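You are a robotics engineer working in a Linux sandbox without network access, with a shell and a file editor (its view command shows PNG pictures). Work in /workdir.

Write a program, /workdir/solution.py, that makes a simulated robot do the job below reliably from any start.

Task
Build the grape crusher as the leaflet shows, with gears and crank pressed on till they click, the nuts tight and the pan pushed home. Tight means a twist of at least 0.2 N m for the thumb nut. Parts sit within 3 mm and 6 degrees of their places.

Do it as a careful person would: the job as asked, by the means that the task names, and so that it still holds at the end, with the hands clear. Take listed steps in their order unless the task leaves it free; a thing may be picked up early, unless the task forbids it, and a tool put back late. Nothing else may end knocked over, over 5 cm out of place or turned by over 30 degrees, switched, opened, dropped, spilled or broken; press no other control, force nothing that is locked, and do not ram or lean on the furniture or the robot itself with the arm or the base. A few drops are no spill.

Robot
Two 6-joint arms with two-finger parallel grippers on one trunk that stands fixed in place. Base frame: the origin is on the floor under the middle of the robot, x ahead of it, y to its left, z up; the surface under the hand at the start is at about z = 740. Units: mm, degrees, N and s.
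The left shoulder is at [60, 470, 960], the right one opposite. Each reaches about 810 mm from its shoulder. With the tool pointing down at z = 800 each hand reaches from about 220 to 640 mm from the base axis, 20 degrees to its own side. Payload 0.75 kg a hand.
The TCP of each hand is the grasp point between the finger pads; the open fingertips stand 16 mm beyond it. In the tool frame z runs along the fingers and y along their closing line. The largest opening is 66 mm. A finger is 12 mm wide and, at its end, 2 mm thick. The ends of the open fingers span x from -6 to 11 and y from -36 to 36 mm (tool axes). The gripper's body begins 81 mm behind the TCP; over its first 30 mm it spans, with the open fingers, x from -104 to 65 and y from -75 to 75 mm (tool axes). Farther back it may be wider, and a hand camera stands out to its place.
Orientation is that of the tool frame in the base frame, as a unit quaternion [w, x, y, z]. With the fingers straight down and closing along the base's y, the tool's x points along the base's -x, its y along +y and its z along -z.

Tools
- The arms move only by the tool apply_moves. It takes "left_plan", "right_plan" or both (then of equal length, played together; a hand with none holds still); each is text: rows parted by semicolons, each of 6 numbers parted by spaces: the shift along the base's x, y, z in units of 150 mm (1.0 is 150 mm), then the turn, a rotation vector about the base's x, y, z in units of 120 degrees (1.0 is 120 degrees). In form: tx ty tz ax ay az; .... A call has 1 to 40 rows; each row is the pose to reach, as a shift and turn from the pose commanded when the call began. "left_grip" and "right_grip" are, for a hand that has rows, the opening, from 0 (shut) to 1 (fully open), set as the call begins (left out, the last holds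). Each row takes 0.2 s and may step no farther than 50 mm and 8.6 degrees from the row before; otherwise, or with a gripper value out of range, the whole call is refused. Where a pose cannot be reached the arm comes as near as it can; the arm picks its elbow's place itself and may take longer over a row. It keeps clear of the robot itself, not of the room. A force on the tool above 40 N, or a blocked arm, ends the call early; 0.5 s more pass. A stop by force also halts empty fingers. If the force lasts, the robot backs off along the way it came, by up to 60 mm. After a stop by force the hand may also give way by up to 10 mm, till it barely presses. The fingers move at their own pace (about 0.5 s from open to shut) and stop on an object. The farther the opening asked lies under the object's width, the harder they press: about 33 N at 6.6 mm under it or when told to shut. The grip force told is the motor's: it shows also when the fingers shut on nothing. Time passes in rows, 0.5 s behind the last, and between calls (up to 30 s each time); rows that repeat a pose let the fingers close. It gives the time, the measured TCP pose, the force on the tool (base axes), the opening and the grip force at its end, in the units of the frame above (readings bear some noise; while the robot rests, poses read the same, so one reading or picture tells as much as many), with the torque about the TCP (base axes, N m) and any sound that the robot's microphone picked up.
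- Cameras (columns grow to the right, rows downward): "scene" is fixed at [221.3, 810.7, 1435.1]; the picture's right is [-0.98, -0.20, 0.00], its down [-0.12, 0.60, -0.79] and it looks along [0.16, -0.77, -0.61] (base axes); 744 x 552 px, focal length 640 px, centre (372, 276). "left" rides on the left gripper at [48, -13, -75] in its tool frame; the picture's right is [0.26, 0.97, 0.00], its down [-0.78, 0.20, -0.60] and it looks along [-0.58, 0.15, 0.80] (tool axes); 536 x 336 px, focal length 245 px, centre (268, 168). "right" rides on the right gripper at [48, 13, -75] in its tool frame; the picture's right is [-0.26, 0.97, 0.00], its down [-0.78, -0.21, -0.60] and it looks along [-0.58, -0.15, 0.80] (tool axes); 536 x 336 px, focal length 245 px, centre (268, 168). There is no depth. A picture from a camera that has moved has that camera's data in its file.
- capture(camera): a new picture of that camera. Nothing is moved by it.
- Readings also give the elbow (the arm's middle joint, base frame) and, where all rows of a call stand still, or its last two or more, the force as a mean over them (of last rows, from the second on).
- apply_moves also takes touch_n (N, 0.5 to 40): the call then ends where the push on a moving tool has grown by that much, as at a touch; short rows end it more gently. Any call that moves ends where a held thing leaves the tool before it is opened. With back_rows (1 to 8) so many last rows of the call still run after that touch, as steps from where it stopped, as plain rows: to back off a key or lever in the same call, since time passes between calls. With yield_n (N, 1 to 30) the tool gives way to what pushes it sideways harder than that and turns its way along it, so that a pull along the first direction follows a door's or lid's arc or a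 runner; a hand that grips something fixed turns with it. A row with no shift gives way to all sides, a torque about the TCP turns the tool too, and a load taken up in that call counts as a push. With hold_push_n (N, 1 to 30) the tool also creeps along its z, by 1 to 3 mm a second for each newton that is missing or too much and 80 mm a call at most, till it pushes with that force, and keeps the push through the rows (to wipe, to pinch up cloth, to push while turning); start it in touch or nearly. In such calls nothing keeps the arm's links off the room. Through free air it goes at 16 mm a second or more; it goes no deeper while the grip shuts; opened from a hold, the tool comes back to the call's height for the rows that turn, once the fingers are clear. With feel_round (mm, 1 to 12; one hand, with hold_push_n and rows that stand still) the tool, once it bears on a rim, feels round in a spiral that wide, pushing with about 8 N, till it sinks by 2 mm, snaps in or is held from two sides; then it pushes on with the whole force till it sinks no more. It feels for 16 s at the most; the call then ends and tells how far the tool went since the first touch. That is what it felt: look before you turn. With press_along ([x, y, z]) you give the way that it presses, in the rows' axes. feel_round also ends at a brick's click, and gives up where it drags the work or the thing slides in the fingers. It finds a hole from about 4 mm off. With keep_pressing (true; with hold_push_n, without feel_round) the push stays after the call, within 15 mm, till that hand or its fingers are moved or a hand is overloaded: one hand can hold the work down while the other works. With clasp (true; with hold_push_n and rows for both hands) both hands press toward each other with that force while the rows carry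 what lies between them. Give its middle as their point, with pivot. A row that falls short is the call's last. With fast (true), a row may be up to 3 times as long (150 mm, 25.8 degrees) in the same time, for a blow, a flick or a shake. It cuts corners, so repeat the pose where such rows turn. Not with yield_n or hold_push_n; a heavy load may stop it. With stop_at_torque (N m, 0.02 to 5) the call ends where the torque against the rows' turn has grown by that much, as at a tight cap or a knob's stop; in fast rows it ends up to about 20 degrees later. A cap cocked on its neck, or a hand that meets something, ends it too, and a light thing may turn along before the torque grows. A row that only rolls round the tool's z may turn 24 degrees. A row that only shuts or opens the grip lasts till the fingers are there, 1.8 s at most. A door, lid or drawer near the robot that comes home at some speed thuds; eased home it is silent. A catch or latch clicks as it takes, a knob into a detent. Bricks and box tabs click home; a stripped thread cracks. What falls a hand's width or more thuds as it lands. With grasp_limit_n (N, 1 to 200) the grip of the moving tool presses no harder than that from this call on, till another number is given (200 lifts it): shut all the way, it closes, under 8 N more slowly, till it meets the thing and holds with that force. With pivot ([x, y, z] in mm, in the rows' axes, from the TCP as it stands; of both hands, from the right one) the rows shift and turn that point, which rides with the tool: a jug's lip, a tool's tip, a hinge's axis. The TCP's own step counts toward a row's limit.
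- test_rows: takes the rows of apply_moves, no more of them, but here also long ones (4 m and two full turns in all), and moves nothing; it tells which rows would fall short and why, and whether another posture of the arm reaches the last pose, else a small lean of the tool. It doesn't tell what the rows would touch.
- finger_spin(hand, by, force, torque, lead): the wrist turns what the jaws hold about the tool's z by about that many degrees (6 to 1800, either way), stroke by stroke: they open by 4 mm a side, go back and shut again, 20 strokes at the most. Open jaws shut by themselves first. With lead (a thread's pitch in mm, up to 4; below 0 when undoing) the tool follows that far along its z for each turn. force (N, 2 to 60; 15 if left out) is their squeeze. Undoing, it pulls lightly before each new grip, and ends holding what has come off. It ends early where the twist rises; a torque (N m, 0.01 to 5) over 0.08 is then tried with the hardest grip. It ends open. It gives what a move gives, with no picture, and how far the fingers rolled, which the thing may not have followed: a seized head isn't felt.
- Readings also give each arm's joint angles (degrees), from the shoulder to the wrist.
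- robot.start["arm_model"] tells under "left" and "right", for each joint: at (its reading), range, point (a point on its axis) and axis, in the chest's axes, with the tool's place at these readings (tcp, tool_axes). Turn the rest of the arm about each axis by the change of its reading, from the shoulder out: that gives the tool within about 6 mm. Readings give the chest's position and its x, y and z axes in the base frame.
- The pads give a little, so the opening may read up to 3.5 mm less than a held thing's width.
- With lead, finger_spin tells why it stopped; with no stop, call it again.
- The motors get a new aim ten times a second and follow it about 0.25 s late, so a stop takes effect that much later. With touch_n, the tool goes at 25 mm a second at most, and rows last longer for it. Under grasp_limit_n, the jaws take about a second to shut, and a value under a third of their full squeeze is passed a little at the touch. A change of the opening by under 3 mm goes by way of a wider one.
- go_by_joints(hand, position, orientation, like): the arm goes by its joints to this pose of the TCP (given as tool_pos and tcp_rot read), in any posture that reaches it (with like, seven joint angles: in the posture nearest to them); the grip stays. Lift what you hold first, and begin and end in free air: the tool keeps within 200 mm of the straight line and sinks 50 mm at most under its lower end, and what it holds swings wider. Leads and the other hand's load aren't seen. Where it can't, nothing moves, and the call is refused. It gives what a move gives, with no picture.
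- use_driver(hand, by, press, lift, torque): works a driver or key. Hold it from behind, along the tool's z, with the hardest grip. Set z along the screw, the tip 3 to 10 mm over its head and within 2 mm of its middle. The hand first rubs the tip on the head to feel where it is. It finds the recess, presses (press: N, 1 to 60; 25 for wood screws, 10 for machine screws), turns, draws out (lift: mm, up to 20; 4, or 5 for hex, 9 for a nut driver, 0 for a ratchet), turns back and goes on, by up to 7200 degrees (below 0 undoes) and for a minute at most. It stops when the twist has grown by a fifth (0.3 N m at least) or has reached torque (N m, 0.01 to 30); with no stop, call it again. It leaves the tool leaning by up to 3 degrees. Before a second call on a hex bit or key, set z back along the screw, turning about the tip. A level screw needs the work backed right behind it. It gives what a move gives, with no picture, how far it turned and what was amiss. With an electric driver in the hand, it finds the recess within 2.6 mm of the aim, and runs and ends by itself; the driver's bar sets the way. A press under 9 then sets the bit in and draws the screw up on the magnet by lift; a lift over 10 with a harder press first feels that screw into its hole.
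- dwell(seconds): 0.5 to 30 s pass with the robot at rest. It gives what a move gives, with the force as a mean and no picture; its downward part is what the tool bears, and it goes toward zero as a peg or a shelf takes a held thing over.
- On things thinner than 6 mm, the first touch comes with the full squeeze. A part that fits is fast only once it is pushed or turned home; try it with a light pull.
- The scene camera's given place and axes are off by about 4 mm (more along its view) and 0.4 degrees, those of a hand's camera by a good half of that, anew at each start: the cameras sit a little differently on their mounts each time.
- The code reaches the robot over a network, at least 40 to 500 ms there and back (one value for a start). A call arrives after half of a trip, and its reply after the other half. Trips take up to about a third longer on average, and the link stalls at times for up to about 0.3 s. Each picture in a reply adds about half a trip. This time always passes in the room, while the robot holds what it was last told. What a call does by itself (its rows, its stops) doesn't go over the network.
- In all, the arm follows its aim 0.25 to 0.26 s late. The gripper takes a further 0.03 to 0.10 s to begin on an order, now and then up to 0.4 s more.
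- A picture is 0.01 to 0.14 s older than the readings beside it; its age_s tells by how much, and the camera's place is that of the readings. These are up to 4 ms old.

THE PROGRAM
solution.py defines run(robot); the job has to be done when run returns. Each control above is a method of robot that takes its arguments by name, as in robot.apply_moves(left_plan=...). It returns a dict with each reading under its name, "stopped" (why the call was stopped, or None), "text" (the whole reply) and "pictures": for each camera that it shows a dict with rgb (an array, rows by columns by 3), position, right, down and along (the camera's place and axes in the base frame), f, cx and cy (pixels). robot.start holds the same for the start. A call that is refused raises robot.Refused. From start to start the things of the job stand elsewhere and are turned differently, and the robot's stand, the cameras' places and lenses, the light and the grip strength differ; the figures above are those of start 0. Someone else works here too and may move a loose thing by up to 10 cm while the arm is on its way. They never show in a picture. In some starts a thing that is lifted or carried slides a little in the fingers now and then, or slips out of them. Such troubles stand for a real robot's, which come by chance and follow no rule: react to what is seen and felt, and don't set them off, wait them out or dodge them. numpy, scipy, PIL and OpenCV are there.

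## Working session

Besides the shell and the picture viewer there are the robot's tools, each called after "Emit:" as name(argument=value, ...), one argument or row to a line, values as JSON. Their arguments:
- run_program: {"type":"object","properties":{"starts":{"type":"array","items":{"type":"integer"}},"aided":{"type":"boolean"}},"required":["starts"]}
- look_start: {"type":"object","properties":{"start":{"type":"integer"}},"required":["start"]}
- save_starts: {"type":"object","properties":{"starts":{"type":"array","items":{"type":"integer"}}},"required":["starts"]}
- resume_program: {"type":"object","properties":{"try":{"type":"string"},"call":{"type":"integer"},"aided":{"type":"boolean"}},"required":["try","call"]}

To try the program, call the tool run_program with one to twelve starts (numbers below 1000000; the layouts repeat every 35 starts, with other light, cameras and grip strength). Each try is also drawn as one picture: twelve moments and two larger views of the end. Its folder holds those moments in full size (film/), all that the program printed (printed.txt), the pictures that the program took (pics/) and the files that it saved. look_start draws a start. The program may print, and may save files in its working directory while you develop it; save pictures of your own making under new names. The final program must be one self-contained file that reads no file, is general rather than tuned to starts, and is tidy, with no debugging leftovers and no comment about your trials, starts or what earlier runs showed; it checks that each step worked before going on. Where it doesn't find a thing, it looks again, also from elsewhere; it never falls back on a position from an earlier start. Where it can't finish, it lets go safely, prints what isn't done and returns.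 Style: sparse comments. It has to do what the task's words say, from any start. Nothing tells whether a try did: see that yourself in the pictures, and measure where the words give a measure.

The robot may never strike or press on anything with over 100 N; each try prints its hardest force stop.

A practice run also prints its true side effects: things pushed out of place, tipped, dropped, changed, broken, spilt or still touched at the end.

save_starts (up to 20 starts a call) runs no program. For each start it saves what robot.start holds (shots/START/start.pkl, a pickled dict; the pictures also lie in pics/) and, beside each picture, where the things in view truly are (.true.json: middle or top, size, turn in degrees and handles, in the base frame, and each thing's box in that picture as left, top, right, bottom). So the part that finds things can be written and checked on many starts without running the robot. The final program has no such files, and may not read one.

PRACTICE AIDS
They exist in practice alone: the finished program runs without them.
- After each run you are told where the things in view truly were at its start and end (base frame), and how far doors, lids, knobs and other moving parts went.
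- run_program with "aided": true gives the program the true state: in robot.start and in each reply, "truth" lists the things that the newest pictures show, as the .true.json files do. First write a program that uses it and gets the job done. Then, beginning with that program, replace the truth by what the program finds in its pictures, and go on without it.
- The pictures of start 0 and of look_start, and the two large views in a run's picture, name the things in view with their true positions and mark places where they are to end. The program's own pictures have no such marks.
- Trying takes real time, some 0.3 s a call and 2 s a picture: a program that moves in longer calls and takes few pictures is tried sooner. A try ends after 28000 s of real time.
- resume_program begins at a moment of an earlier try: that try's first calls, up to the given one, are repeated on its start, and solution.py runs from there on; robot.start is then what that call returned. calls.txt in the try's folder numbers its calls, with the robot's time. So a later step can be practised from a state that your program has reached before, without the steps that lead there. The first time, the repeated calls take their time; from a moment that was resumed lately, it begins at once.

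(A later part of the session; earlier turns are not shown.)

```bash
cd /workdir && cat src/h_find.py src/i_loose.py
```

```text
# ---------------------------------------------------------------- finding things

CELLS = np.array([(x, y, TABLE + 12) for x in range(260, 780, 25) for y in range(-660, 530, 25) if math.hypot(x - 60, abs(y) - 470) < 750])
GRID = np.stack(np.mgrid[240:860:3, -700:620:3], -1).astype(float)


def footprints(votes, half, yaws, rim, count):
    """The scores and poses of the rectangles on the grid that hold the most votes against a rim round them."""
    n = int((norm(half) + rim) / 3) + 1
    scores = []
    for yaw in yaws:
        out = (np.abs(np.stack(np.mgrid[-n:n + 1, -n:n + 1] * 3.0, -1) @ rot(Z, yaw)[:2, :2]) - half).max(2)
        inside, outside = out < 0, (out > rim / 3) & (out < rim)
        scores.append(cv2.filter2D(votes, -1, inside / inside.sum() - outside / max(outside.sum(), 1), borderType=cv2.BORDER_CONSTANT))
    best, yaw, found = np.max(scores, 0), np.argmax(scores, 0), []
    for _ in range(count):
        k = np.unravel_index(best.argmax(), best.shape)
        found.append((best[k], pose(rot(Z, yaws[yaw[k]]), [*GRID[k], TABLE])))
        best[(np.abs((GRID - GRID[k]) @ found[-1][1][:2, :2]) < half + 7).all(2)] = -9
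    return found


class Finder(Bench):
    """Finds the fixtures and the loose parts."""

    def begin(self):
        for h, arm in self.arms.items():
            fit_fingers(self.view_of(arm, self.link.last['pictures'][h]), self.cal, arm.width)
        for arm in self.arms.values():
            arm.set_posture(arm.q)
        self.views, self.wood = [], {}
        self.find_frame()
        self.find_leaflet()
        self.survey(self.views)
        self.find_boards()

    def find_frame(self):
        for h, y in (('left', -20), ('right', -80), ('left', 150), ('right', -250)):
            view = self.look_at(np.array([480, y, TABLE + 50]), 380, [self.arms[h]], slope=35)
            r, g, b = np.moveaxis(view.img, 2, 0)
            pixels = np.stack(np.meshgrid(np.arange(view.w), np.arange(view.h)), -1)
            green = (g > 1.15 * r + 3) & (g > 1.1 * b + 3) & view.free & (view.on_plane(pixels, TABLE + 50)[..., 0] < 700)
            n, labels, stats, middles = cv2.connectedComponentsWithStats(cv2.morphologyEx(green.astype(np.uint8), cv2.MORPH_CLOSE, disc(2)))
            if n < 2 or stats[1:, 4].max() < 2500:
                continue
            middle = view.on_plane(middles[1 + stats[1:, 4].argmax()], TABLE + 50)
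            T = at(middle[0], middle[1], TABLE)
            for _ in range(4):
                T = shifted(T, middle - view.on_plane(pixels[view.cover([(FRAME, T)]) & view.free].mean(0), TABLE + 50))
            self.cal.base['frame'] = T
            self.frame = self.add('frame', FRAME, np.eye(4), 'frame')
            if self.calibrate(view):
                break
            self.things.remove(self.frame)
        else:
            raise Trouble('the frame is not found')
        self.wall = self.frame.T[1, 3] + WALL
        self.leaflet = self.add('leaflet', LEAFLET, at(170, 0, 0), 'frame')
        self.views.append(view)
        for arm in sorted(self.arms.values(), key=lambda a: a.h != h):
            views = [view] if arm.h == h else []
            while len(views) < 3:
                views.append(self.look_at(put(self.frame.T, [0, 0, 80]), 360 - 55 * len(views), [arm], views, [self.frame]))
                self.views.append(views[-1])

    def survey(self, views):
        """Takes pictures till the whole table has been in sight."""
        need = np.ones(len(CELLS))
        for view in views:
            need[self.shown(view)] *= 0.3
        for arm in sorted(self.arms.values(), key=lambda a: -np.abs(a.q - PARKED).max()):
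            mine = CELLS[:, 1] * SIDE[arm.h] < self.frame.T[1, 3] * SIDE[arm.h] + 40
            points = CELLS[mine][arm.dice.permutation(mine.sum())[:30]]
            T, q = (np.concatenate(a) for a in zip(*(self.viewpoints(arm.h, p, 330)[:2] for p in points)))
            keep = np.isfinite(strain(q)) & (T[:, 2, 3] > TABLE + 190)
            T, q = T[keep], q[keep]
            model = [v for v in self.views if v.hand == arm.h][0]
            eyes = T @ self.cal.mount(arm.h)
            sees = np.array([self.shown(model, E, False) for E in eyes])
            for _ in range(9):
                effort = 1.5 + strain(q) + np.abs((q - arm.q) * [1, 1, 1, 0.6, 0.6, 0.5]).max(1) / 60
                top = [k for k in np.argsort(-(sees @ (need * mine)) / effort)[:30] if self.room(arm.h, T[k], 66, self.around(), 30) > 25]
                for k in top:
                    sees[k] = self.shown(model, eyes[k])
                k = max(top, key=lambda k: sees[k] @ (need * mine) / effort[k], default=None)
                if k is None or sees[k] @ (need * mine) < 6:
                    break
                self.travel(arm, T[k], None if arm.held else 66)
                views.append(self.snap(arm))
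                need[self.shown(views[-1])] *= 0.1
                sees[k] = False
        return views

    def shown(self, view, eye=None, hiding=True):
        """Which cells of the table a view shows well, or would show from another place."""
        eye = view.T if eye is None else eye
        Q = put(inv(eye), CELLS)
        far = np.linalg.norm(Q, axis=1)
        ok = view.clear(view.pixel(Q * [1.06, 1.1, 1])) & view.clear(view.pixel(Q)) & (Q[:, 2] > 50) & (Q[:, 2] < 390) & (eye[2, 3] - TABLE > 0.5 * far)
        for shape, T in self.around() if hiding else ():
            ok[ok] = ~shape.hides(put(inv(T), eye[:3, 3]), put(inv(T), CELLS[ok] + Z * 6))
        return ok

    def mosaic(self, views, z, hidden, paint):
        """The table from above at a height, from what paint makes of each view; it fades to zero where it was not seen."""
        total, colour = np.zeros(GRID.shape[:2]), 0
        for view in views:
            Q = put(inv(view.T), np.dstack([GRID, z + 0 * total]))
            uv, far = view.pixel(Q), np.linalg.norm(Q, axis=2)
            weight = view.clear(uv, view.free & ~view.cover(hidden, 2)) * (Q[..., 2] > 50) * ((view.eye[2] - TABLE) / far) ** 3 * (300 / far) ** 2
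            colour += view.sample(uv, paint(view).astype(np.float32)) * weight
            total += weight
        return colour / (total + 0.02)

    def tints(self, view):
        """Lightness, blueness and purpleness against the table's wood."""
        if view.hand not in self.wood:
            seen = np.vstack([v.sample(v.project(CELLS[None, self.shown(v)]))[0] for v in self.views if v.hand == view.hand and self.shown(v).any()])
            r, g, b = seen.T
            seen = seen[(r > 1.2 * b) & (r > 1.08 * g) & (2.2 * b > g)]
            self.wood[view.hand] = np.median(seen[seen[:, 1] > np.percentile(seen[:, 1], 55)], 0)
        if 'tints' not in view.maps:
            r, g, b = np.moveaxis(np.log((view.img + 6) / (self.wood[view.hand] + 6)), 2, 0)
            view.maps['tints'] = g, b - r, r + b - 2 * g
        return view.maps['tints']

    def find_leaflet(self):
        others, T, doubt = self.around(self.leaflet), self.frame.T @ at(198, 0, 0), spread([0.3, 0.3, 3], [20, 30, 2])
        views = sorted(self.views, key=lambda v: -Sight(v, LEAFLET, T, others).share)[:3]
        guesses = [locate(v, LEAFLET, T @ pose(rot(Z, a)), doubt, others).T for v in views for a in (-5, 0, 5)]
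        fit = max((Fit(LEAFLET, views, U, doubt, (5, 4, 3, 2, 1.4, 1), others) for U in guesses), key=lambda f: f.support)
        if fit.support > 0.6:
            self.leaflet.put_at(fit.T, 'frame')

    def find_boards(self):
        def brown(view):
            _, blue, purple = self.tints(view)
            return np.clip((purple - 0.13) / 0.07, -1, 1) * (blue < 0.22) * (purple > -0.25)

        votes = self.mosaic(self.views, TABLE + 10, self.around(), brown)
        for name, side in (('roller board', -1), ('hopper board', 1)):
            shape = FIXTURES[name]
            mine = (GRID[..., 1] - self.frame.T[1, 3]) * side > 0
            score, T = footprints(votes * mine, (shape.high - shape.mid)[:2], range(-16, 17), 0, 1)[0]
            if score < 0.3:
                raise Trouble('the %s is not found' % name)
            self.cal.base[name] = T @ at(*-shape.mid[:2], 0)
            self.add(name, shape, np.eye(4), name)
        for kind, (board, local) in ON_BOARDS.items():
            thing = self.add(kind, SHAPES[kind], local, board, 'loose')
            thing.way = 28 * Z if kind.endswith('roller') else 2 * Z - 26 * thing.T[:3, 0]
        for view in sorted(self.views, key=lambda v: -v.eye[2]):
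            self.calibrate(view, ('roller board', 'hopper board'))
        self.refresh(*self.views)


# ---------------------------------------------------------------- the loose parts

COUNT = {'hopper': 1, 'pan': 1, 'bar': 2, 'nut': 4, 'block': 4}
ALIKE = [('hopper',), ('pan',), ('bar',), ('nut', 'block')]
NEAR = {'hopper': 270, 'pan': 240, 'bar': 225, 'nut': 150, 'block': 150}
SIDES_UP = {'hopper': [(Z, 180)], 'pan': [(Z, 360)], 'bar': [(Z, 180), (-Z, 180), (X, 360)],
            'block': [(Z, 180), (-Z, 180), (X, 360), (Y, 360)], 'nut': [(Z, 1), (-Z, 1), (X, 360), (unit([-5, 0, 6.4]), 360)]}
OUTLINE = {'hopper': 1000, 'pan': 650, 'bar': 820, 'block': 190, 'nut': 140}
FOOT = {'hopper': ((57, 90), 30), 'pan': ((50, 45), 30), 'bar': ((7, 88), 14), 'nut': ((11, 11), 18), 'block': ((11, 11), 18)}


def ramp(v, a, b):
    return np.clip((v - a) / (b - a), 0, 1)


def likeness(kind, light, blue, purple):
    """How much a colour is like that of a kind of part."""
    if kind == 'nut':
        return ramp(purple, -0.1, -0.35)
    if kind == 'block':
        return ramp(blue, 0.1, 0.3) * ramp(light, -0.9, -0.5)
    if kind == 'bar':
        return ramp(blue, 0.05, 0.25) * ramp(light, -0.3, -0.7)
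    return ramp(blue, 0.08, 0.25)


class Seeker(Finder):
    """Finds the loose parts and how they lie."""

    def laid(self, shape, R, place):
        """The pose of a shape let down on what is under a place."""
        T = pose(R, np.r_[place[:2], 0] - R @ shape.mid)
        P = put(T, shape.dots)
        return shifted(T, Z * (self.ground(P) - P[:, 2]).max())

    def merit(self, kind, fit):
        """How well a fit's edges and colours agree with its views."""
        inside, outside = [[0]], [[0]]
        for sight in fit.sights:
            view = sight.view
            if len(sight.i) > 8:
                mask = view.cover([(sight.shape, fit.T)]).astype(np.uint8)
                like = likeness(kind, *self.tints(view))
                inside.append(like[(mask > 0) & view.free])
                outside.append(like[(cv2.dilate(mask, disc(5)) > cv2.dilate(mask, disc(1))) & view.free])
        usual = sum(OUTLINE[kind] * s.view.f / norm(s.view.eye - fit.T[:3, 3]) * s.share for s in fit.sights) + 20
        fit.colour = np.concatenate(inside).mean() - np.concatenate(outside).mean()
        P = put(fit.T, SHAPES[kind].dots)
        afloat = abs((P[:, 2] - self.ground(P)).min())
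        return (fit.support - 0.4) * math.sqrt(fit.size / usual) + 0.3 * fit.colour - 0.015 * np.clip(afloat - 2, 0, 8)

    def lying(self, kind, views, place, others, reach=9, yaws=None, keep=6, thorough=True):
        """Fits a part that lies near a place; yaws is a footprint's heading, if that is known."""
        shape, guesses = SHAPES[kind], []
        for up, period in SIDES_UP[kind]:
            headings = np.arange(0, period, 15 if shape.radius < 30 else 6)
            if yaws is not None:
                headings = [yaws + a + b for a in range(0, period, 180) for b in (-3, 0, 3)]
            guesses += [self.laid(shape, rot(Z, a) @ onto(up, Z), place) for a in headings]
        fit = self.best(kind, views, guesses, reach, others, keep)
        level = np.ptp(self.ground(fit.T[:3, 3] + ring(2, 0, shape.radius + 4))) == 0
        if thorough and shape.radius < 30 and fit.support > 0.4 and (fit.support < 0.7 or not level):
            n = 110 if kind == 'block' else 220
            z, a = 1 - (2 * np.arange(n) + 1) / n, np.arange(n) * 2.39996
            ups = np.c_[np.sqrt(1 - z * z) * np.cos(a), np.sqrt(1 - z * z) * np.sin(a), z]
            turns = [onto(Z, up) @ rot(Z, a) for up in ups for a in range(0, 180 if kind == 'block' else 1, 20)]
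            other = self.best(kind, views, [self.laid(shape, R, fit.T[:3, 3]) for R in turns], 7.5, others, 16)
            fit = other if other.merit > fit.merit + 0.02 else fit
        return fit

    def best(self, kind, views, guesses, reach, others, keep):
        shape = SHAPES[kind]
        scale = np.mean([v.f / norm(v.eye - guesses[0][:3, 3]) for v in views])
        blur = 3 if shape.radius > 30 else 2 if scale > 1.2 else 1
        steps = np.arange(-reach, reach + 0.1, reach / math.ceil(reach * scale / blur / 1.3))
        guesses = rank(shape, views, guesses, lattice(steps, steps, [-6, -3, 0, 3]), blur, others)[:keep]
        sigmas = (5, 4, 3, 2.4, 2, 1.4, 1, 0.8, 0.8) if blur == 3 else (2.4, 2, 1.4, 1.4, 1, 1, 0.8, 0.8, 0.8)
        fits = [Fit(shape, views, T, spread([5, 2, 5] if kind == 'bar' else 10, 4, T[:3, :3]), sigmas, others) for T in guesses]
        for fit in fits:
            fit.kind, fit.merit = kind, self.merit(kind, fit)
        return max(fits, key=lambda f: f.merit)

    def spot(self, kinds, views, count):
        """The likeliest parts of some kinds in some views, among what no known thing explains."""
        def paint(view):
            like = np.max([likeness(k, *self.tints(view)) for k in kinds], 0)
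            return like if len(kinds) == 1 else 0.6 * like + 0.5 * cv2.GaussianBlur(view.edge_power()[0], (0, 0), 1.5)

        def cloth(view):
            _, blue, purple = self.tints(view)
            return (blue > 0.6) | (purple < -0.25)

        kind, others, z = kinds[0], self.around(), self.ground(np.dstack([GRID, GRID[..., 0]])) + 10
        hidden = [(t.shape, t.T) for t in self.things if t.state != 'held' and not t.kind.endswith('board')]
        votes = self.mosaic(views, z, hidden, paint) * (GRID[..., 0] > self.frame.T[0, 3] - 250) * (GRID[..., 1] > self.wall)
        if len(kinds) > 1:
            patches = cv2.morphologyEx((self.mosaic(views, z, hidden, cloth) > 0.35).astype(np.uint8), cv2.MORPH_CLOSE, disc(7))
            votes *= 1 - 0.8 * cv2.dilate(cv2.erode(patches, disc(8)), disc(18))
        half, rim = FOOT[kind]
        yaws, fits = {'bar': range(0, 180, 3), 'nut': [0]}.get(kind, range(0, 180, 10)), []
        for score, T in footprints(votes, np.array(half), yaws, rim, count):
            T = self.laid(SHAPES[kind], T[:3, :3], T[:3, 3])
            clear = {v: Sight(v, SHAPES[kind], T, others).share * (v.eye[2] - TABLE) / norm(v.eye - T[:3, 3]) ** 2 for v in views}
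            good = [v for v in sorted(views, key=lambda v: -clear[v])[:3] if clear[v] > 0.4 * max(clear.values())]
            if score > 0.12 and good:
                reach, yaw = {'bar': 24, 'pan': 30, 'hopper': 24}.get(kind, 7), rvec(T[:3, :3])[2] if kind == 'bar' else None
                fit = max((self.lying(k, good, put(T, SHAPES[kind].mid), others, reach, yaw, 4, False) for k in kinds), key=lambda f: f.merit)
                fits.append((fit.merit + 0.4 * score, fit))
        return [fit for _, fit in sorted(fits, key=lambda f: -f[0])]

    def inspect(self, kinds, T, thing=None):
        """Takes two close looks at a place and fits the part that lies there, if one does."""
        shape, views = SHAPES[kinds[0]], []
        middle = put(T, shape.mid)
        for _ in range(2):
            views.append(self.look_at(middle, NEAR[kinds[0]], None, views, [thing], 60, min(shape.radius, 45)))
        self.refresh(*views)
        reach = {'bar': 36, 'pan': 24, 'hopper': 20}.get(kinds[0], 12)
        fit = max((self.lying(k, views, middle, self.around(thing), reach) for k in kinds), key=lambda f: f.merit)
        if fit.merit < 0.5 and fit.support > 0.5:
            views.append(self.look_at(put(fit.T, shape.mid), NEAR[kinds[0]], None, views, [thing], 45, min(shape.radius, 45)))
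            fit = max((self.lying(k, views, put(fit.T, shape.mid), self.around(thing), reach) for k in kinds), key=lambda f: f.merit)
        return fit if fit.merit > (0.3 if fit.kind == 'bar' else 0.42) and fit.support > 0.55 else None

    def missing(self, kinds):
        return [k for k in kinds for _ in range(COUNT[k] - sum(t.kind == k for t in self.things))]

    def gather(self, views):
        """Adds the missing parts that these views show; a doubtful one gets a closer look."""
        def known(fit):
            return any(t.kind in COUNT and norm(t.T[:3, 3] - fit.T[:3, 3]) < 16 for t in self.things if t.state != 'held')

        for kinds in ALIKE:
            for fit in self.spot(kinds, views, 2 * len(self.missing(kinds)) + 4) if self.missing(kinds) else ():
                if self.missing(kinds) and fit.merit > 0.1 and not known(fit):
                    if fit.merit < 0.5 or fit.kind not in self.missing(kinds):
                        fit = self.inspect(kinds, fit.T)
                    if fit and fit.kind in self.missing(kinds) and not known(fit):
                        self.add(fit.kind, SHAPES[fit.kind], fit.T, None, 'loose')

    def recover(self, place):
        """Looks for missing parts round a place, then all over the table."""
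        place, views = np.r_[place[:2], TABLE + 10], []
        for attempt in range(5):
            if not self.missing(COUNT):
                return
            if attempt < 3:
                views.append(self.look_at(place, 330, None, views, (), 68, 70))
            self.gather(views if attempt < 3 else self.survey([]))
        if self.missing(COUNT):
            raise Trouble('not found: ' + ', '.join(self.missing(COUNT)))

    def take_stock(self):
        self.begin()
        self.gather(self.views)
        for _ in range(2):
            if self.missing(COUNT):
                self.gather(self.survey([]))
        self.leaflet.put_at(self.leaflet.T)
        self.stocked = True
```

```bash
cd /workdir && cat src/j_plan.py
```

```text
# ---------------------------------------------------------------- grasps, and plans that chain them

STAND_OFF = 42.0
LANDMARKS = lattice([-56, 50], [-90, -45, 0, 45, 90], [10, 60, 115])


def fan(point, closing, approach, leans, depth, width, cost=0.0):
    """Grasps that close along one line, leaning about it, with the fingertips this far beyond a point."""
    grasps = []
    for lean, y in itertools.product(leans, (closing, -closing)):
        z = rot(closing, lean) @ approach
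        R = np.array([np.cross(y, z), y, z]).T
        grasps.append((pose(R, point + z * depth - R @ TIP), width, cost))
    return grasps


def grasps_of(kind):
    o = np.zeros(3)
    if kind == 'block':
        return (fan(o, X, -Z, range(0, 181, 6), 4.5, 18) + fan(o, Y, -Z, range(0, 181, 15), 5, 27.8, 1.0)
                + fan([-1, 0, 5.6], Y, -Z, range(30, 55, 6), 6, 27.8, 1.0) + fan(9.5 * Y, Z, X, range(0, 360, 15), 5, 16.6, 1.5))
    if kind == 'nut':
        return fan(2.5 * Z, Y, -Z, range(0, 181, 9), 4, 25.8)
    if kind == 'bar':
        spots = [(y * Y + 4.75 * Z, abs(y) / 50) for y in (0, 20, -20, 44, -44, 60, -60)]
        return sum((fan(p, X, -Z, range(0, 66, 6), 4.5, 14, c) + fan(p, X, Z, range(0, 61, 15), 2.3, 14, c)
                    + fan(p, Z, X, range(-60, 61, 15), 4, 8.5, c) for p, c in spots), [])
    if kind.endswith('roller'):
        return sum((fan(x * X, Y, -Z, range(-50, 21, 10), 5, 39.2, abs(x) / 20) for x in (0, -12)), [])
    if kind.endswith('gear'):
        return [(G, w, 1.5 * (1 - G[0, 2])) for G, w, _ in fan(o, rot(X, 15) @ Y, rot(X, 15) @ -Z, range(-90, 1, 10), 3, 45.4)]
    if kind == 'crank':
        return [(pose(rot(X, a)) @ G, w, (a / 70) ** 2) for a in range(-48, 49, 12) for G, w, _ in fan(o, Y, -Z, range(-80, 1, 10), 5, 21.2)]
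    if kind == 'pan':
        return fan(-62 * X, Y, -Z, range(-70, -9, 10), 4, 16) + sum((fan([-48.8, y, 12], X, -Z, range(-50, 51, 10), 7, 2, 0.5) for y in (-24, 24)), [])
    return (fan([0, 41, 36], unit([0, 46.1, -8.9]), -unit([0, 8.9, 46.1]), range(-60, 61, 10), 7, 1.7)
            + fan([44.1, 0, 36], unit([46.1, 0, -6.2]), -unit([6.2, 0, 46.1]), range(-60, 61, 10), 7, 1.7))


def spins(kind):
    """The turns that leave a part as it is."""
    axis, step = {'nut': (Z, 15), 'pan': (Z, 360), 'crank': (Z, 360), 'short roller': (X, 6), 'long roller': (X, 6),
                  'yellow gear': (X, 30), 'red gear': (X, 30)}.get(kind, (Z, 180))
    return np.array([pose(rot(axis, a)) for a in range(0, 360, step)])


def usable(kind, G, width):
    """Whether a grasp leaves the rest of the hand clear of the part."""
    finger, body = HANDS['left']
    shape = SHAPES[kind]
    return apart(body, G, shape, np.eye(4), 9) > 8 and min(apart(finger, G @ L, shape, np.eye(4), 2) for L in jaws(width + 6)) > 1.5


class Station:
    """A pose at which a part may be taken or left; way leads out of it. A twisted grasp turns the part as it shuts."""

    def __init__(self, T, way, cost=0.0, role='table', twist=(0, 0, 0)):
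        self.T, self.way, self.cost, self.role, self.twist = T, np.asarray(way, float), cost, role, np.asarray(twist, float)

    def tools(self, grasps, spins):
        T = self.T @ spins @ grasps[:, None]
        if self.twist.any():
            tips = T[..., :3, :3] @ TIP + T[..., :3, 3]
            T[..., :3, :3] = rmat(self.twist) @ T[..., :3, :3]
            T[..., :3, 3] = tips - T[..., :3, :3] @ TIP
        return T


class Grasp:
    """The tool's pose at a station, and the pose of the part between its shut fingers."""

    def __init__(self, arm, T, width, station, part):
        self.arm, self.T, self.width, self.station, self.part = arm, T, width, station, part
        self.spare = 5 if station.role == 'goal' else 7 + 0.25 * norm(station.twist)


class Planner(Seeker):
    """Finds how to take a part and get it to a goal, setting it down or handing it over on the way if need be."""

    grasp_lists = {}

    def free_spots(self, thing, avoid=()):
        """Level places with room round them for a part, well spread."""
        size = max(thing.shape.radius * 0.75, 30)
        P = lattice(np.arange(-200, 160, 20), np.arange(-560, 500, 20), [0]) + self.frame.T[:3, 3]
        rims = np.array([self.ground(P + d) for d in ring(2, 0, min(thing.shape.radius, 62) + 6, 12)])
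        P[:, 2] = rims[0] + 12
        others = [(t.shape, t.T) for t in self.things if t is not thing and t.state != 'held' and not t.kind.endswith('board')]
        posts = [(np.vstack(t.shape.solids[1:]), t.T) for t in self.things if t.kind.endswith('board')]
        room = np.min([shape.depth(put(inv(T), P)) for shape, T in others + list(avoid)], 0)
        for V, T in posts:
            room = np.minimum(room, np.linalg.norm(put(T, V)[:, None, :2] - P[:, :2], axis=2).min(0))
        reach = np.min([np.linalg.norm(P - shoulder(h), axis=1) for h in SIDE], 0)
        keep = (np.ptp(rims, axis=0) == 0) & (room > size + 8) & (reach < 680) & (reach > 370) & (P[:, 0] - self.frame.T[0, 3] > size - 225)
        P, score, spots = P[keep], np.minimum(room[keep], size + 40) - 0.06 * np.linalg.norm(P[keep] - self.frame.T[:3, 3] + 130 * X, axis=1), []
        while len(P) and len(spots) < 14:
            spots.append(P[score.argmax()])
            far = np.linalg.norm(P - spots[-1], axis=1) > 55
            P, score = P[far], score[far]
        return spots

    def stopovers(self, thing, avoid=()):
        sides = SIDES_UP.get(thing.kind, [])[:4 if thing.kind == 'block' else 3 if thing.kind == 'nut' else 1]
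        stations = [Station(self.laid(thing.shape, rot(Z, a) @ onto(up, Z), p), 25 * Z, 0.0 if up[2] > 0.9 else 1.5)
                    for p in self.free_spots(thing, avoid) for up, period in sides for a in range(0, period, 15 if up[2] > 0.9 else 30)]
        if thing.kind == 'bar':
            stations += [Station(pose(rot(Z, a) @ rot(X, b) @ rot(Y, c), [400, 0, 1010]), 0 * Z, 1.5, 'air')
                         for a in range(0, 180, 30) for b in (-40, 0, 40, 90) for c in range(0, 360, 30)]
        return stations

    def reach_costs(self, h, T, way):
        """A quick price for tool poses, from the arm's posture and the table alone."""
        cost = np.full(T.shape[:-2], np.inf)
        body = HANDS[h][1]
        ok = (T[..., 2, 2] < 0.3) & (T[..., 2, :3] @ body.V[::3].T + T[..., 2, 3:] > TABLE + 8).all(-1)
        T = T[ok]
        back, out = T.copy(), T.copy()
        back[:, :3, 3] -= T[:, :3, 2] * STAND_OFF
        out[:, :3, 3] += way
        q = [self.cal.roughly(h, U) for U in (T, back, out)]
        swing = np.maximum(np.abs(q[1] - q[0]).max(1), np.abs(q[2] - q[0]).max(1))
        lean = 0.8 * (1 + T[:, 2, 2]) + 4 * np.minimum(T[:, 2, 0], 0) ** 2
        lean += 2 * np.maximum(1 - (q[0][:, 4] - 10) / 30, 0) ** 2
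        cost[ok] = np.nan_to_num(strain(q[0]) + 0.5 * np.maximum(strain(q[1]), strain(q[2])) + (swing / 30) ** 4 + lean, nan=np.inf, posinf=np.inf)
        return cost

    def blindness(self, h, T):
        """A price for tool poses whose camera sees little of the frame."""
        C = T @ self.cal.mount(h)
        Q = (put(self.frame.T, LANDMARKS) - C[..., None, :3, 3]) @ C[..., :3, :3]
        seen = (np.abs(Q[..., 0]) < Q[..., 2]) & (Q[..., 1] > -0.62 * Q[..., 2]) & (Q[..., 1] < 0.25 * Q[..., 2])
        return 3 * np.maximum(1 - seen.sum(-1) / 4, 0) ** 2

    def crowding(self, thing, grasp, others):
        """The price of how little room a grasp leaves at a station."""
        h, T, way, wide = grasp.arm.h, grasp.T, grasp.station.way, grasp.width + grasp.spare
        room, price = self.room(h, T, wide, others), 0
        if room > 0.7 and grasp.station.twist.any():
            room = min(room, self.room(h, T, wide + 4, [(thing.shape, thing.T)]) + 1)
            price = 4 * (apart_all(thing.shape, shifted(grasp.part, 3 * Z), others, 6) < -1)
        if room > 0.7:
            near = min(self.room(h, shifted(T, -T[:3, 2] * d), wide, others) for d in (12, 26, STAND_OFF))
            room = min(room, near, *(self.room(h, shifted(T, way * share), grasp.width, others) for share in (0.5, 1)))
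        if room > 0.7 and grasp.station.role == 'table':
            room = min(room, self.gap_to(thing.shape, shifted(grasp.part, 6 * Z), others, 6) * 2 - 3)
        return price + 1.5 * (1 - room / 8) ** 2 if room > 0.7 else np.inf

    def starts(self, thing, twisted):
        """Where a part is, and the twists that a grasp may have against it."""
        twists = [0 * Z]
        if twisted and thing.state == 'loose' and not thing.anchor and thing.kind in ('block', 'bar', 'nut'):
            leans = [thing.T[:3, 1] * a for a in (0, -10, 10, -20, 20)] if thing.kind == 'bar' else [0 * Z]
            twists = [rvec(rot(Z, a) @ rmat(lean)) for a in (0, -12, 12, -24, 24, -33, 33) for lean in leans]
        return [Station(thing.T, thing.way, (norm(t) / 12) ** 2, 'start', t) for t in twists]

    def plan(self, thing, goals, stopovers=(), twisted=False):
        """The cheapest chain of grasps from where a part is to a goal, as (take, leave) pairs, and its price."""
        kind, arms = thing.kind, list(self.arms.values())
        if kind not in self.grasp_lists:
            self.grasp_lists[kind] = [g for g in grasps_of(kind) if usable(kind, *g[:2])]
        classes = [(arm, *g) for arm in arms for g in self.grasp_lists[kind]]
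        holder = next((a for a in arms if a.held is thing), None)
        if holder:
            classes.append((holder, inv(holder.hold), holder.span, 0.0))
        starts = self.starts(thing, twisted)
        stations, S = starts + list(goals) + list(stopovers), spins(kind)
        G, hands = np.array([c[1] for c in classes]), np.array([c[0].h for c in classes])
        table = np.empty((len(stations), len(classes), len(S)), np.float32)
        for (m, station), h in itertools.product(enumerate(stations), SIDE):
            T = station.tools(G[hands == h], S)
            table[m, hands == h] = self.reach_costs(h, T, station.way) + station.cost / 2
            if station.role == 'goal':
                table[m, hands == h] += self.blindness(h, at(*station.way) @ T)
        table += np.array([c[3] for c in classes])[:, None] / 2
        if holder:
            table[0], table[0, -1] = np.inf, 0
            table[1:1 + len(goals), -1] += 10 * holder.worn
        air = np.array([s.role == 'air' for s in stations])
        others, checked = self.around(thing), {(0, len(classes) - 1, 0)} if holder else set()
        costs, other_hand = table.min(2), hands[:, None] != np.array(list(SIDE))
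        for _ in range(4000):
            chain, price = cheapest(costs, len(starts), len(starts) + len(goals), air, other_hand, len(classes) - 1 if holder else None)
            if not chain:
                break
            steps, sound = [], True
            for m, k in chain:
                n = int(table[m, k].argmin())
                T = stations[m].tools(G[k:k + 1], S[n:n + 1])[0, 0]
                steps.append(Grasp(classes[k][0], T, classes[k][2], stations[m], T @ inv(G[k])))
                if sound and (m, k, n) not in checked:
                    checked.add((m, k, n))
                    extra = self.crowding(thing, steps[-1], others)
                    table[m, k, n] += extra
                    costs[m, k], sound = table[m, k].min(), extra < 0.25
            for i in range(1, len(steps) - 1, 2):
                give, take = steps[i:i + 2]
                if sound and give.station.role == 'air' and not self.can_pass(give, take):
                    costs[chain[i + 1]], sound = np.inf, False
            if sound:
                return list(zip(steps[::2], steps[1::2])), price
        return None, np.inf

    def best_plan(self, thing, goals, avoid=()):
        legs, price = self.plan(thing, goals)
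        if price > 5:
            legs, price = self.plan(thing, goals, (), True)
        if price > 7.5:
            legs, price = self.plan(thing, goals, self.stopovers(thing, avoid), True)
        return legs, price

    def can_pass(self, give, take):
        giver = self.hand_parts(give.arm.h, give.T, give.width + 12)
        return (norm(give.T[:3, 3] - take.T[:3, 3]) > 38 and angle(give.T[:3, 2], take.T[:3, 2]) > 70
                and min(self.room(take.arm.h, shifted(take.T, -take.T[:3, 2] * d), take.width + 14, giver, 14) for d in (0, STAND_OFF)) > 12)


def cheapest(costs, starts, first, air, other_hand, held):
    """The best chain of (station, grasp), by up to three grasps. The stations are starts, goals and, from first on, stopovers.

    In the air a part can only pass from one hand to the other."""
    values, moves = [costs[starts:first].min(0)], []
    for _ in range(2 if len(costs) > first else 0):
        onward = costs[first:] + values[-1]
        if held is not None:
            onward[:, held] = np.inf
        by_hand = np.stack([np.where(air[first:, None] & ~other_hand[:, j], np.inf, onward) for j in (0, 1)])
        then, rest = by_hand.argmin(2), by_hand.min(2)
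        mine = other_hand[:, 0].astype(int)
        total = costs[first:] + rest[mine].T + 3.0
        via = total.argmin(0)
        moves.append((first + via, then[mine, via]))
        values.append(total.min(0))
    totals = costs[:starts].min(0) + np.array(values)
    legs, k = np.unravel_index(totals.argmin(), totals.shape)
    price, chain = float(totals[legs, k]), [(costs[:starts, k].argmin(), k)]
    if not np.isfinite(price):
        return None, price
    for via, then in moves[:legs][::-1]:
        chain += [(via[k], k), (via[k], then[k])]
        k = then[k]
    return chain + [(starts + costs[starts:first, k].argmin(), k)], price
```

```bash
cd /workdir && cat src/k_hand.py src/l_fit.py
```

```text
# ---------------------------------------------------------------- taking, carrying and leaving parts

POKES = np.array([leaning(a, tilt, roll) for tilt in range(0, 81, 10) for a in (range(-180, 180, 15) if tilt else (0,)) for roll in range(0, 360, 30)])


def pivoted(doubt, lever):
    """A pose covariance about a point, for a body whose origin lies at lever from it."""
    B = np.eye(6)
    B[3:, :3] = np.cross(np.eye(3), lever).T * math.pi / 180
    return B @ doubt @ B.T


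class Handler(Planner):
    """Moves parts about, checking each grasp by the fingers' width and by sight."""

    def confirm(self, thing):
        """Makes sure of how a loose part lies; one that is not there is looked for."""
        if thing.kind in COUNT and not thing.sure:
            place = thing.T
            fit = self.inspect((thing.kind,), place, thing)
            if not fit:
                self.things.remove(thing)
                self.recover(place[:3, 3])
                raise Trouble('a %s was not where it had been seen' % thing.kind)
            thing.put_at(fit.T)
            thing.sure = True

    def lose(self, thing, where):
        self.things.remove(thing)
        self.lost_at = where[:3, 3]
        raise Trouble('a %s has gone astray' % thing.kind)

    def refit(self, thing, view):
        """Corrects the pose of a part that a hand is over; False if it is not there."""
        fit = locate(view, thing.shape, thing.T, spread(1.5, 1.5), self.around(thing))
        if fit.support > 0.5 and fit.strain < 25:
            thing.put_at(fit.T, thing.anchor)
            return True
        return False

    def widest(self, arm, T, width, others):
        for extra in (22, 16, 12, 9, 7):
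            if all(self.room(arm.h, shifted(T, -T[:3, 2] * d), min(width + extra, 66), others) > 2.5 for d in (0, 12, 26)):
                break
        return min(width + extra, 66)

    def take(self, thing, grasp):
        arm, G, twist = grasp.arm, inv(grasp.part) @ grasp.T, inv(thing.T) @ grasp.part
        self.travel(arm, shifted(grasp.T, -grasp.T[:3, 2] * STAND_OFF), self.widest(arm, grasp.T, grasp.width + grasp.spare - 7, self.around(thing)))
        thing.sure = False
        if not self.refit(thing, self.snap(arm)):
            raise Trouble('a %s has moved' % thing.kind)
        self.close_on(arm, thing, thing.T @ twist, G, grasp.width)
        self.lift(arm)
        self.check_hold(arm, 0.6 + norm(grasp.station.twist) / 30)

    def close_on(self, arm, thing, part, G, width):
        T = part @ G
        arm.inside = T[:3, 3] + thing.way
        stop = arm.follow(arm.line(shifted(T, -T[:3, 2] * 6))) or arm.shift(put(T, TIP), TIP, T[:3, 2])
        if stop:
            raise Trouble('the fingers met something beside a %s' % thing.kind)
        arm.settle(T, TIP, 0.7, T[:3, 2], 2)
        arm.grip(0)
        if not -4.5 < arm.width - width < 2.5:
            raise Trouble('the fingers did not close on a %s as they should' % thing.kind)
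        arm.hold = inv(arm.T) @ part
        arm.hold[1, 3] -= put(arm.hold, put(G, TIP))[1]
        arm.held, arm.span, arm.worn, thing.state = thing, width, False, 'held'

    def hand_over(self, thing, give, take):
        giver, taker, G = give.arm, take.arm, inv(give.part) @ take.T
        self.travel(giver, give.T)
        self.check_hold(giver)
        part = giver.T @ giver.hold
        self.route(taker, taker.joints(part @ G @ at(0, 0, -STAND_OFF)), take.width + 28)
        view, hand = self.snap(taker, False), self.hand_parts(giver.h, giver.T, giver.width)
        fit = locate(view, thing.shape, part, spread(1.2, 2.5), hand)
        say('    pass', float(fit.support), int(fit.size), gap(fit.T, part))
        self.close_on(taker, thing, fit.T if fit.support > 0.5 and fit.strain < 25 else part, G, take.width)
        giver.grip(giver.span + 22)
        giver.held = taker.inside = None
        self.draw_back(giver)
        self.check_hold(taker, 0.8)

    def lift(self, arm):
        """Draws a held part out to where its hand is free again; one that does not come is let go."""
        thing, T = arm.held, within_reach(arm.h, pose(arm.T[:3, :3], arm.inside))
        if arm.follow(arm.line(T)) or norm(T[:3, 3] - arm.T[:3, 3]) > 12:
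            thing.sure = False
            self.let_go(arm, arm.T @ arm.hold, thing.anchor)
            raise Trouble('a %s did not come away' % thing.kind)
        arm.inside = None

    def see_hold(self, arm, view, play=0.25):
        """Finds how a part lies between the fingers, if it still does. It counts as having slid only if that fits clearly better."""
        thing, tool, others = arm.held, arm.T, self.around()
        T, pad, R = tool @ arm.hold, put(tool, TIP - 4 * Z), tool[:3, :3]
        doubt, sigmas = pivoted(spread([2, 5, 2], [2.5, 0.4, 2.5], R), T[:3, 3] - pad), (5, 4, 3, 2, 1.4, 1, 0.8, 0.8)
        kept = Fit(thing.shape, [view], T, doubt * play ** 2, sigmas[2:], others, True)
        fits = [(kept.support + 0.04, kept)] + [(f.support, f) for f in [Fit(thing.shape, [view], T, doubt, sigmas, others, True)]]
        if max(f.support for _, f in fits) < 0.7:
            steps = np.arange(-9, 9.1, 1.5)
            guesses = rank(thing.shape, [view], [about(pad, rot(R[:, 1], a)) @ T for a in range(-45, 46, 3)], lattice(steps, [0], steps) @ R.T, 3, others, True)
            fits += [(f.support - 0.05, f) for f in (Fit(thing.shape, [view], U, doubt, sigmas, others, True) for U in guesses[:4])]
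        fit = max(fits, key=lambda f: f[0])[1]
        if arm.width < 4 and (arm.span > 6 or fit.support < 0.42):
            return None
        if fit.support > 0.42:
            arm.hold = inv(tool) @ fit.T
        return fit

    def check_hold(self, arm, play=0.25):
        if not self.see_hold(arm, self.snap(arm), play):
            thing, arm.held = arm.held, None
            self.lose(thing, arm.T)

    def let_go(self, arm, T, anchor=None):
        """Opens the fingers and draws them back, leaving the part at T."""
        thing = arm.held
        arm.grip(self.widest(arm, arm.T, arm.span, self.around()))
        arm.held, thing.state = None, 'loose'
        thing.put_at(T, anchor)
        self.draw_back(arm)

    def draw_back(self, arm, way=None):
        way = -arm.T[:3, 2] * STAND_OFF if way is None else way
        arm.inside = None
        arm.follow(arm.line(within_reach(arm.h, shifted(arm.T, way))), free=False)

    def set_down(self, thing, leave):
        arm = leave.arm
        self.travel(arm, shifted(leave.T, 25 * Z))
        self.check_hold(arm)
        T = leave.part @ inv(arm.hold)
        if norm(gap(T, leave.T)[:3]) > 6:
            return
        arm.inside = arm.T[:3, 3]
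        if arm.follow(arm.line(shifted(T, 6 * Z))) or arm.shift(put(T, TIP) - 0.5 * Z, TIP, free=False):
            raise Trouble('a %s met something on its way down' % thing.kind)
        self.let_go(arm, self.laid(thing.shape, leave.part[:3, :3], put(arm.T @ arm.hold, thing.shape.mid)))
        thing.way, thing.sure = 25 * Z, self.refit(thing, self.snap(arm))

    def fingertip(self, points, way, distance, thing):
        """The price, arm, tool pose and touching point of the best push with shut fingers that ends at one of some points."""
        others, options, best = self.around(thing), [], (np.inf,)
        tips = np.vstack([put(L, FINGER.solids[0][:4]) for L in jaws(0)])
        weights = np.exp(POKES.transpose(0, 2, 1) @ way @ tips.T)
        touch = weights @ tips / weights.sum(1, keepdims=True)
        for arm, (k, point) in itertools.product(self.arms.values(), enumerate(points)):
            T = np.array([pose(R, point - R @ p) for R, p in zip(POKES, touch)])
            cost = self.reach_costs(arm.h, T, -way * (distance + 12)) + (np.degrees(np.arccos(np.clip(POKES[:, :, 2] @ way, -1, 1))) / 45) ** 2
            options += [(c + 0.2 * k + 0.3 * (np.abs(arm.q - PARKED).max() < 8), arm, U, p) for c, U, p in zip(cost, T, touch) if np.isfinite(c)]
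        for cost, arm, T, tip in sorted(options, key=lambda o: o[0]):
            if cost < best[0]:
                before, room = shifted(T, -way * (distance + 4)), self.room(arm.h, T, 0, others)
                if room > 0.5:
                    room = min(room, self.room(arm.h, before, 0, others), self.room(arm.h, before, 0, [(thing.shape, thing.T)]) + 3)
                best = min(best, (cost + 4 * (1 - room / 8) ** 2 if room > 0.5 else np.inf, arm, T, tip), key=lambda b: b[0])
        return best

    def nudge(self, thing):
        """Pushes a part that no grasp reaches to where one does, or else toward the arms."""
        T, others, options, best = thing.T, self.around(thing), [], (np.inf,)
        middle = put(T, thing.shape.mid)
        P = put(T, thing.shape.dots) - middle
        for way, distance in itertools.product(ring(2, 0, 1, 16), (25, 50)):
            if min(self.gap_to(thing.shape, shifted(T, 4 * Z + way * distance * share), others, 2) for share in (0.3, 0.6, 1)) > 0:
                thing.put_at(shifted(T, way * distance))
                price = min(self.plan(thing, [Station(thing.T, 25 * Z)], (), True)[1], 25)
                options.append((price + min(norm(middle + way * distance - shoulder(h)) for h in SIDE) / 20, way, distance))
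        thing.put_at(T)
        for price, way, distance in sorted(options, key=lambda o: o[0]):
            if price < best[0]:
                touch = middle + way * ((P @ way)[np.abs(P @ np.cross(way, Z)) < 5].min() + distance)
                cost, *push = self.fingertip([touch, touch + 3 * Z], way, distance, thing)
                best = min(best, (price + cost / 3, way, distance, *push), key=lambda b: b[0])
        if not np.isfinite(best[0]):
            raise Trouble('no hand reaches a %s' % thing.kind)
        _, way, distance, arm, T, _ = best
        say('    nudge', way, distance, arm.h, T[:3, 2])
        start = shifted(T, -way * (distance + 6))
        self.travel(arm, within_reach(arm.h, start @ at(0, 0, -25)), 0)
        arm.inside, thing.sure = arm.T[:3, 3], False
        arm.follow(arm.line(start))
        arm.settle(start, TIP, 1.5, way, 2)
        arm.follow(arm.line(T, 5), 10, free=False)
        thing.put_at(shifted(thing.T, way * distance))
        self.draw_back(arm, -way * 8 - arm.T[:3, 2] * 30)

    def fetch(self, thing, goals, avoid=()):
        """Gets a part into a hand that can leave it at one of the goals, and returns how."""
        for _ in range(12):
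            if thing.state != 'held':
                self.confirm(thing)
            legs, _ = self.best_plan(thing, goals, avoid)
            if not legs and (thing.state == 'held' or thing.anchor):
                raise Trouble('no grasp gets a %s to its place' % thing.kind)
            if not legs:
                self.nudge(thing)
                continue
            take, leave = legs[0]
            if thing.state != 'held':
                self.take(thing, take)
            elif len(legs) == 1:
                return leave
            elif leave.station.role == 'air':
                self.hand_over(thing, leave, legs[1][0])
            else:
                self.set_down(thing, leave)
        raise Trouble('a %s does not get into a fit grasp' % thing.kind)

    def put_aside(self, thing, avoid=()):
        for _ in range(3):
            self.set_down(thing, self.fetch(thing, [s for s in self.stopovers(thing, avoid) if s.role == 'table'], avoid))
            if thing.state != 'held':
                return
        raise Trouble('a %s cannot be set down' % thing.kind)

    def regain(self):
        """After a trouble, gets the hands into free air and finds what has gone astray."""
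        for arm in self.arms.values():
            if arm.inside is not None and arm.held:
                self.lift(arm)
            elif arm.inside is not None:
                arm.grip(min(max(arm.opening, arm.width + 8), 66))
                self.draw_back(arm)
            if arm.held:
                self.check_hold(arm)
        self.recover(self.lost_at)


# ---------------------------------------------------------------- putting parts in

def untried(tried, way):
    """The likeliest place of a hole, across a way, after it was missed at some places."""
    P = lattice(*[np.arange(-3, 3.1, 0.2)] * 2, [0]) @ onto(Z, way).T
    apart = np.linalg.norm(P[:, None] - np.reshape(tried, (-1, 3)), axis=2)
    weight = (1 + (P * P).sum(1) / 1.5) ** -2.5 * (1 - 0.8 * np.exp(-(apart / 0.8) ** 4)).prod(1)
    return P[(np.exp(-((P[:, None] - P) ** 2).sum(2) / 0.5) @ weight).argmax()]


class Fitter(Handler):
    """Lines parts up with the frame by sight and pushes them home. Places are in the frame's coordinates."""

    def frame_in(self, view, hidden=()):
        """The frame's pose as a view has it."""
        T, doubt = self.cal.expect(view, 'frame')
        doubt = doubt + pivoted(spread(0.25, 0.8), T[:3, 3] - put(T, 110 * Z))
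        fit = locate(view, FRAME, T, doubt, self.around(self.frame) + list(hidden))
        return fit.T if fit.support > 0.5 else T

    def sight(self, arm):
        """Where the frame is, and how the part lies in the hand, from one picture; None if it has left the hand."""
        view = self.snap(arm)
        return self.frame_in(view, [(arm.held.shape, arm.T @ arm.hold)]) if self.see_hold(arm, view) else None

    def line_up(self, arm, goal, point, way, turn):
        """Brings the held part to a pose; one point of the tool matters most, and along a way it matters least."""
        T = goal @ inv(arm.hold)
        for n in range(4):
            if n and norm(gap(T, arm.T)[:3]) < turn:
                break
            behind = shifted(T, -5 * way)
            if arm.follow(arm.line(behind) + arm.line(shifted(T, -0.7 * way), start=behind), 15):
                raise Trouble('a %s met something on its way' % arm.held.kind)
        arm.settle(T, point, 0.55, way, 4, 9)

    def seat(self, arm, local, lead, way, depth, short, turn=1.3):
        """Slides the held part along a way from where it could first touch, till it is at most a little short of a pose.

        Where it sticks, it is drawn back and tried beside."""
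        F, tried, first = self.sight(arm), [], arm.hold
        if F is not None:
            arm.inside = arm.T[:3, 3]
            if arm.follow(arm.line(F @ shifted(local, -way * (depth + 6)) @ inv(arm.hold))):
                raise Trouble('a %s met something on its way' % arm.held.kind)
            F = self.sight(arm)
        while F is not None and len(tried) < 10:
            aside, point, ahead = untried(tried, way), put(arm.hold, lead), F[:3, :3] @ way
            self.line_up(arm, F @ shifted(local, aside - way * (depth + 2.5)), point, ahead, turn)
            say('    peck from', gap(inv(F) @ arm.T @ arm.hold, local), 'aside', aside)
            left = arm.slide(F @ shifted(local, aside) @ inv(arm.hold), point, ahead, min(0.7 * short, 1.5))
            miss = put(inv(F) @ arm.T, point) - put(local, lead)
            F = self.sight(arm)
            if F is None:
                return self.frame.T
            off = gap(inv(F) @ arm.T @ arm.hold, local)
            say('    peck to', miss, 'left', float(left), 'seen', off, arm.force, truth(self, arm.held.kind))
            if left < short + 0.5 and -off[3:] @ way < short + 1.5 and norm(off[:3]) < 8 * turn:
                return F
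            tried.append(miss - way * (miss @ way))
            arm.follow(arm.line(shifted(arm.T, -ahead * (depth + 3 - left))), 15, free=False)
            if norm(gap(arm.hold, first)[:3]) > 12 or norm(put(arm.hold, lead) - put(first, lead)) > 4 + arm.held.shape.radius / 15:
                break
        arm.worn = True
        raise Trouble('a %s does not go in' % arm.held.kind)

    def found_at(self, thing, views, home, way, span, tilts=(0,)):
        """A part's pose in the frame by some pictures, if it is near its place or up to span along the way out of it."""
        F, others = self.frame_in(views[-1], [(thing.shape, thing.T)]), self.around(thing)
        turns = [rmat(onto(Z, way) @ t) for t in lattice(tilts, tilts, [0])]
        guesses = [F @ pose(R @ home[:3, :3], home[:3, 3] + way * d) for d in np.arange(0, span + 1, 2) for R in turns]
        guesses = rank(thing.shape, views, guesses, np.zeros((1, 3)), 2, others)[:3] + [F @ home]
        fits = [Fit(thing.shape, views, T, spread(2, 1.0), others=others) for T in guesses]
        fit = max(fits, key=lambda f: f.support + 0.03 * (f is fits[-1]))
        say('    found', thing.kind, float(fit.support), int(fit.size), gap(inv(F) @ fit.T, home))
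        return inv(F) @ fit.T if fit.support > 0.5 else None

    def in_place(self, thing, view, home, way, span):
        """Whether a part is seen in its place. A doubtful sight is checked from elsewhere; a part that is gone counts as lost."""
        def near(local):
            return local is not None and norm(gap(local, home)[3:]) < 2.6 and norm(gap(local, home)[:3]) < (5 if thing.shape.radius < 40 else 3)

        home = min(home @ spins(thing.kind), key=lambda T: norm(gap(T, thing.local)[:3]))
        found, views = self.found_at(thing, [view], home, way, span) if view else None, []
        while not near(found) and len(views) < 2:
            point = put(self.frame.T @ home, thing.shape.mid) + self.frame.T[:3, :3] @ way * 8
            views.append(self.look_at(point, NEAR.get(thing.kind, 200), None, views + [view] * bool(view), [thing], 50 if way[2] else 35))
            self.refresh(*views)
            found = self.found_at(thing, views, home, way, span, (0, -7, 7, -16, 16) if len(views) > 1 else (0,))
        if found is None:
            self.lose(thing, thing.T)
        thing.local, thing.state = found, 'built' if near(found) else 'loose'
        thing.way, thing.sure = self.frame.T[:3, :3] @ way * max(span + 6 - gap(found, home)[3:] @ way, 8), True
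        return near(found)

    def poke(self, points, way, distance, force, thing):
        """Pushes a part along with the shut fingertips, till one of these points of it is where it belongs."""
        F = self.frame.T
        way = F[:3, :3] @ way
        price, *push = self.fingertip(put(F, points), way, distance, thing)
        if not np.isfinite(price):
            raise Trouble('no finger can push a %s' % thing.kind)
        arm, T, tip = push
        say('    poke plan', arm.h, float(price), T[:3, 2], put(inv(F) @ T, tip))
        self.travel(arm, shifted(T, -way * (distance + 8) - T[:3, 2] * 15), 0)
        seen = self.frame_in(self.snap(arm))
        T, arm.inside = seen @ inv(F) @ T, arm.T[:3, 3]
        arm.follow(arm.line(shifted(T, -way * (distance + 6))))
        arm.settle(shifted(T, -way * (distance + 3)), tip, 0.8, way, 2)
        if distance > 30:
            arm.follow(arm.line(shifted(T, -way * 8), 5), 10, free=False)
        arm.slide(shifted(T, way * 2), tip, way)
        arm.push(force * way, tip, way)
        short = (put(T, tip) - put(arm.T, tip)) @ way
        say('    poke', arm.h, put(inv(seen) @ arm.T, tip), arm.force, float(short))
        self.draw_back(arm, -way * min(distance + 6, 24) - arm.T[:3, 2] * 25)
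        return arm

    def goal(self, local, way, cost=0.0):
        return Station(self.frame.T @ local, self.frame.T[:3, :3] @ way, cost, 'goal')

    def offer(self, thing, goals, farther=10 * Z):
        """Brings a part near the way in to one of its goals; returns the arm and the goal in the frame's coordinates."""
        F = self.frame.T
        leave = self.fetch(thing, goals)
        self.travel(leave.arm, shifted(leave.T, leave.station.way + farther))
        return leave.arm, inv(F) @ leave.part

    def leave_at(self, arm, local):
        self.let_go(arm, self.frame.T @ local, 'frame')
        return self.snap(arm)
```

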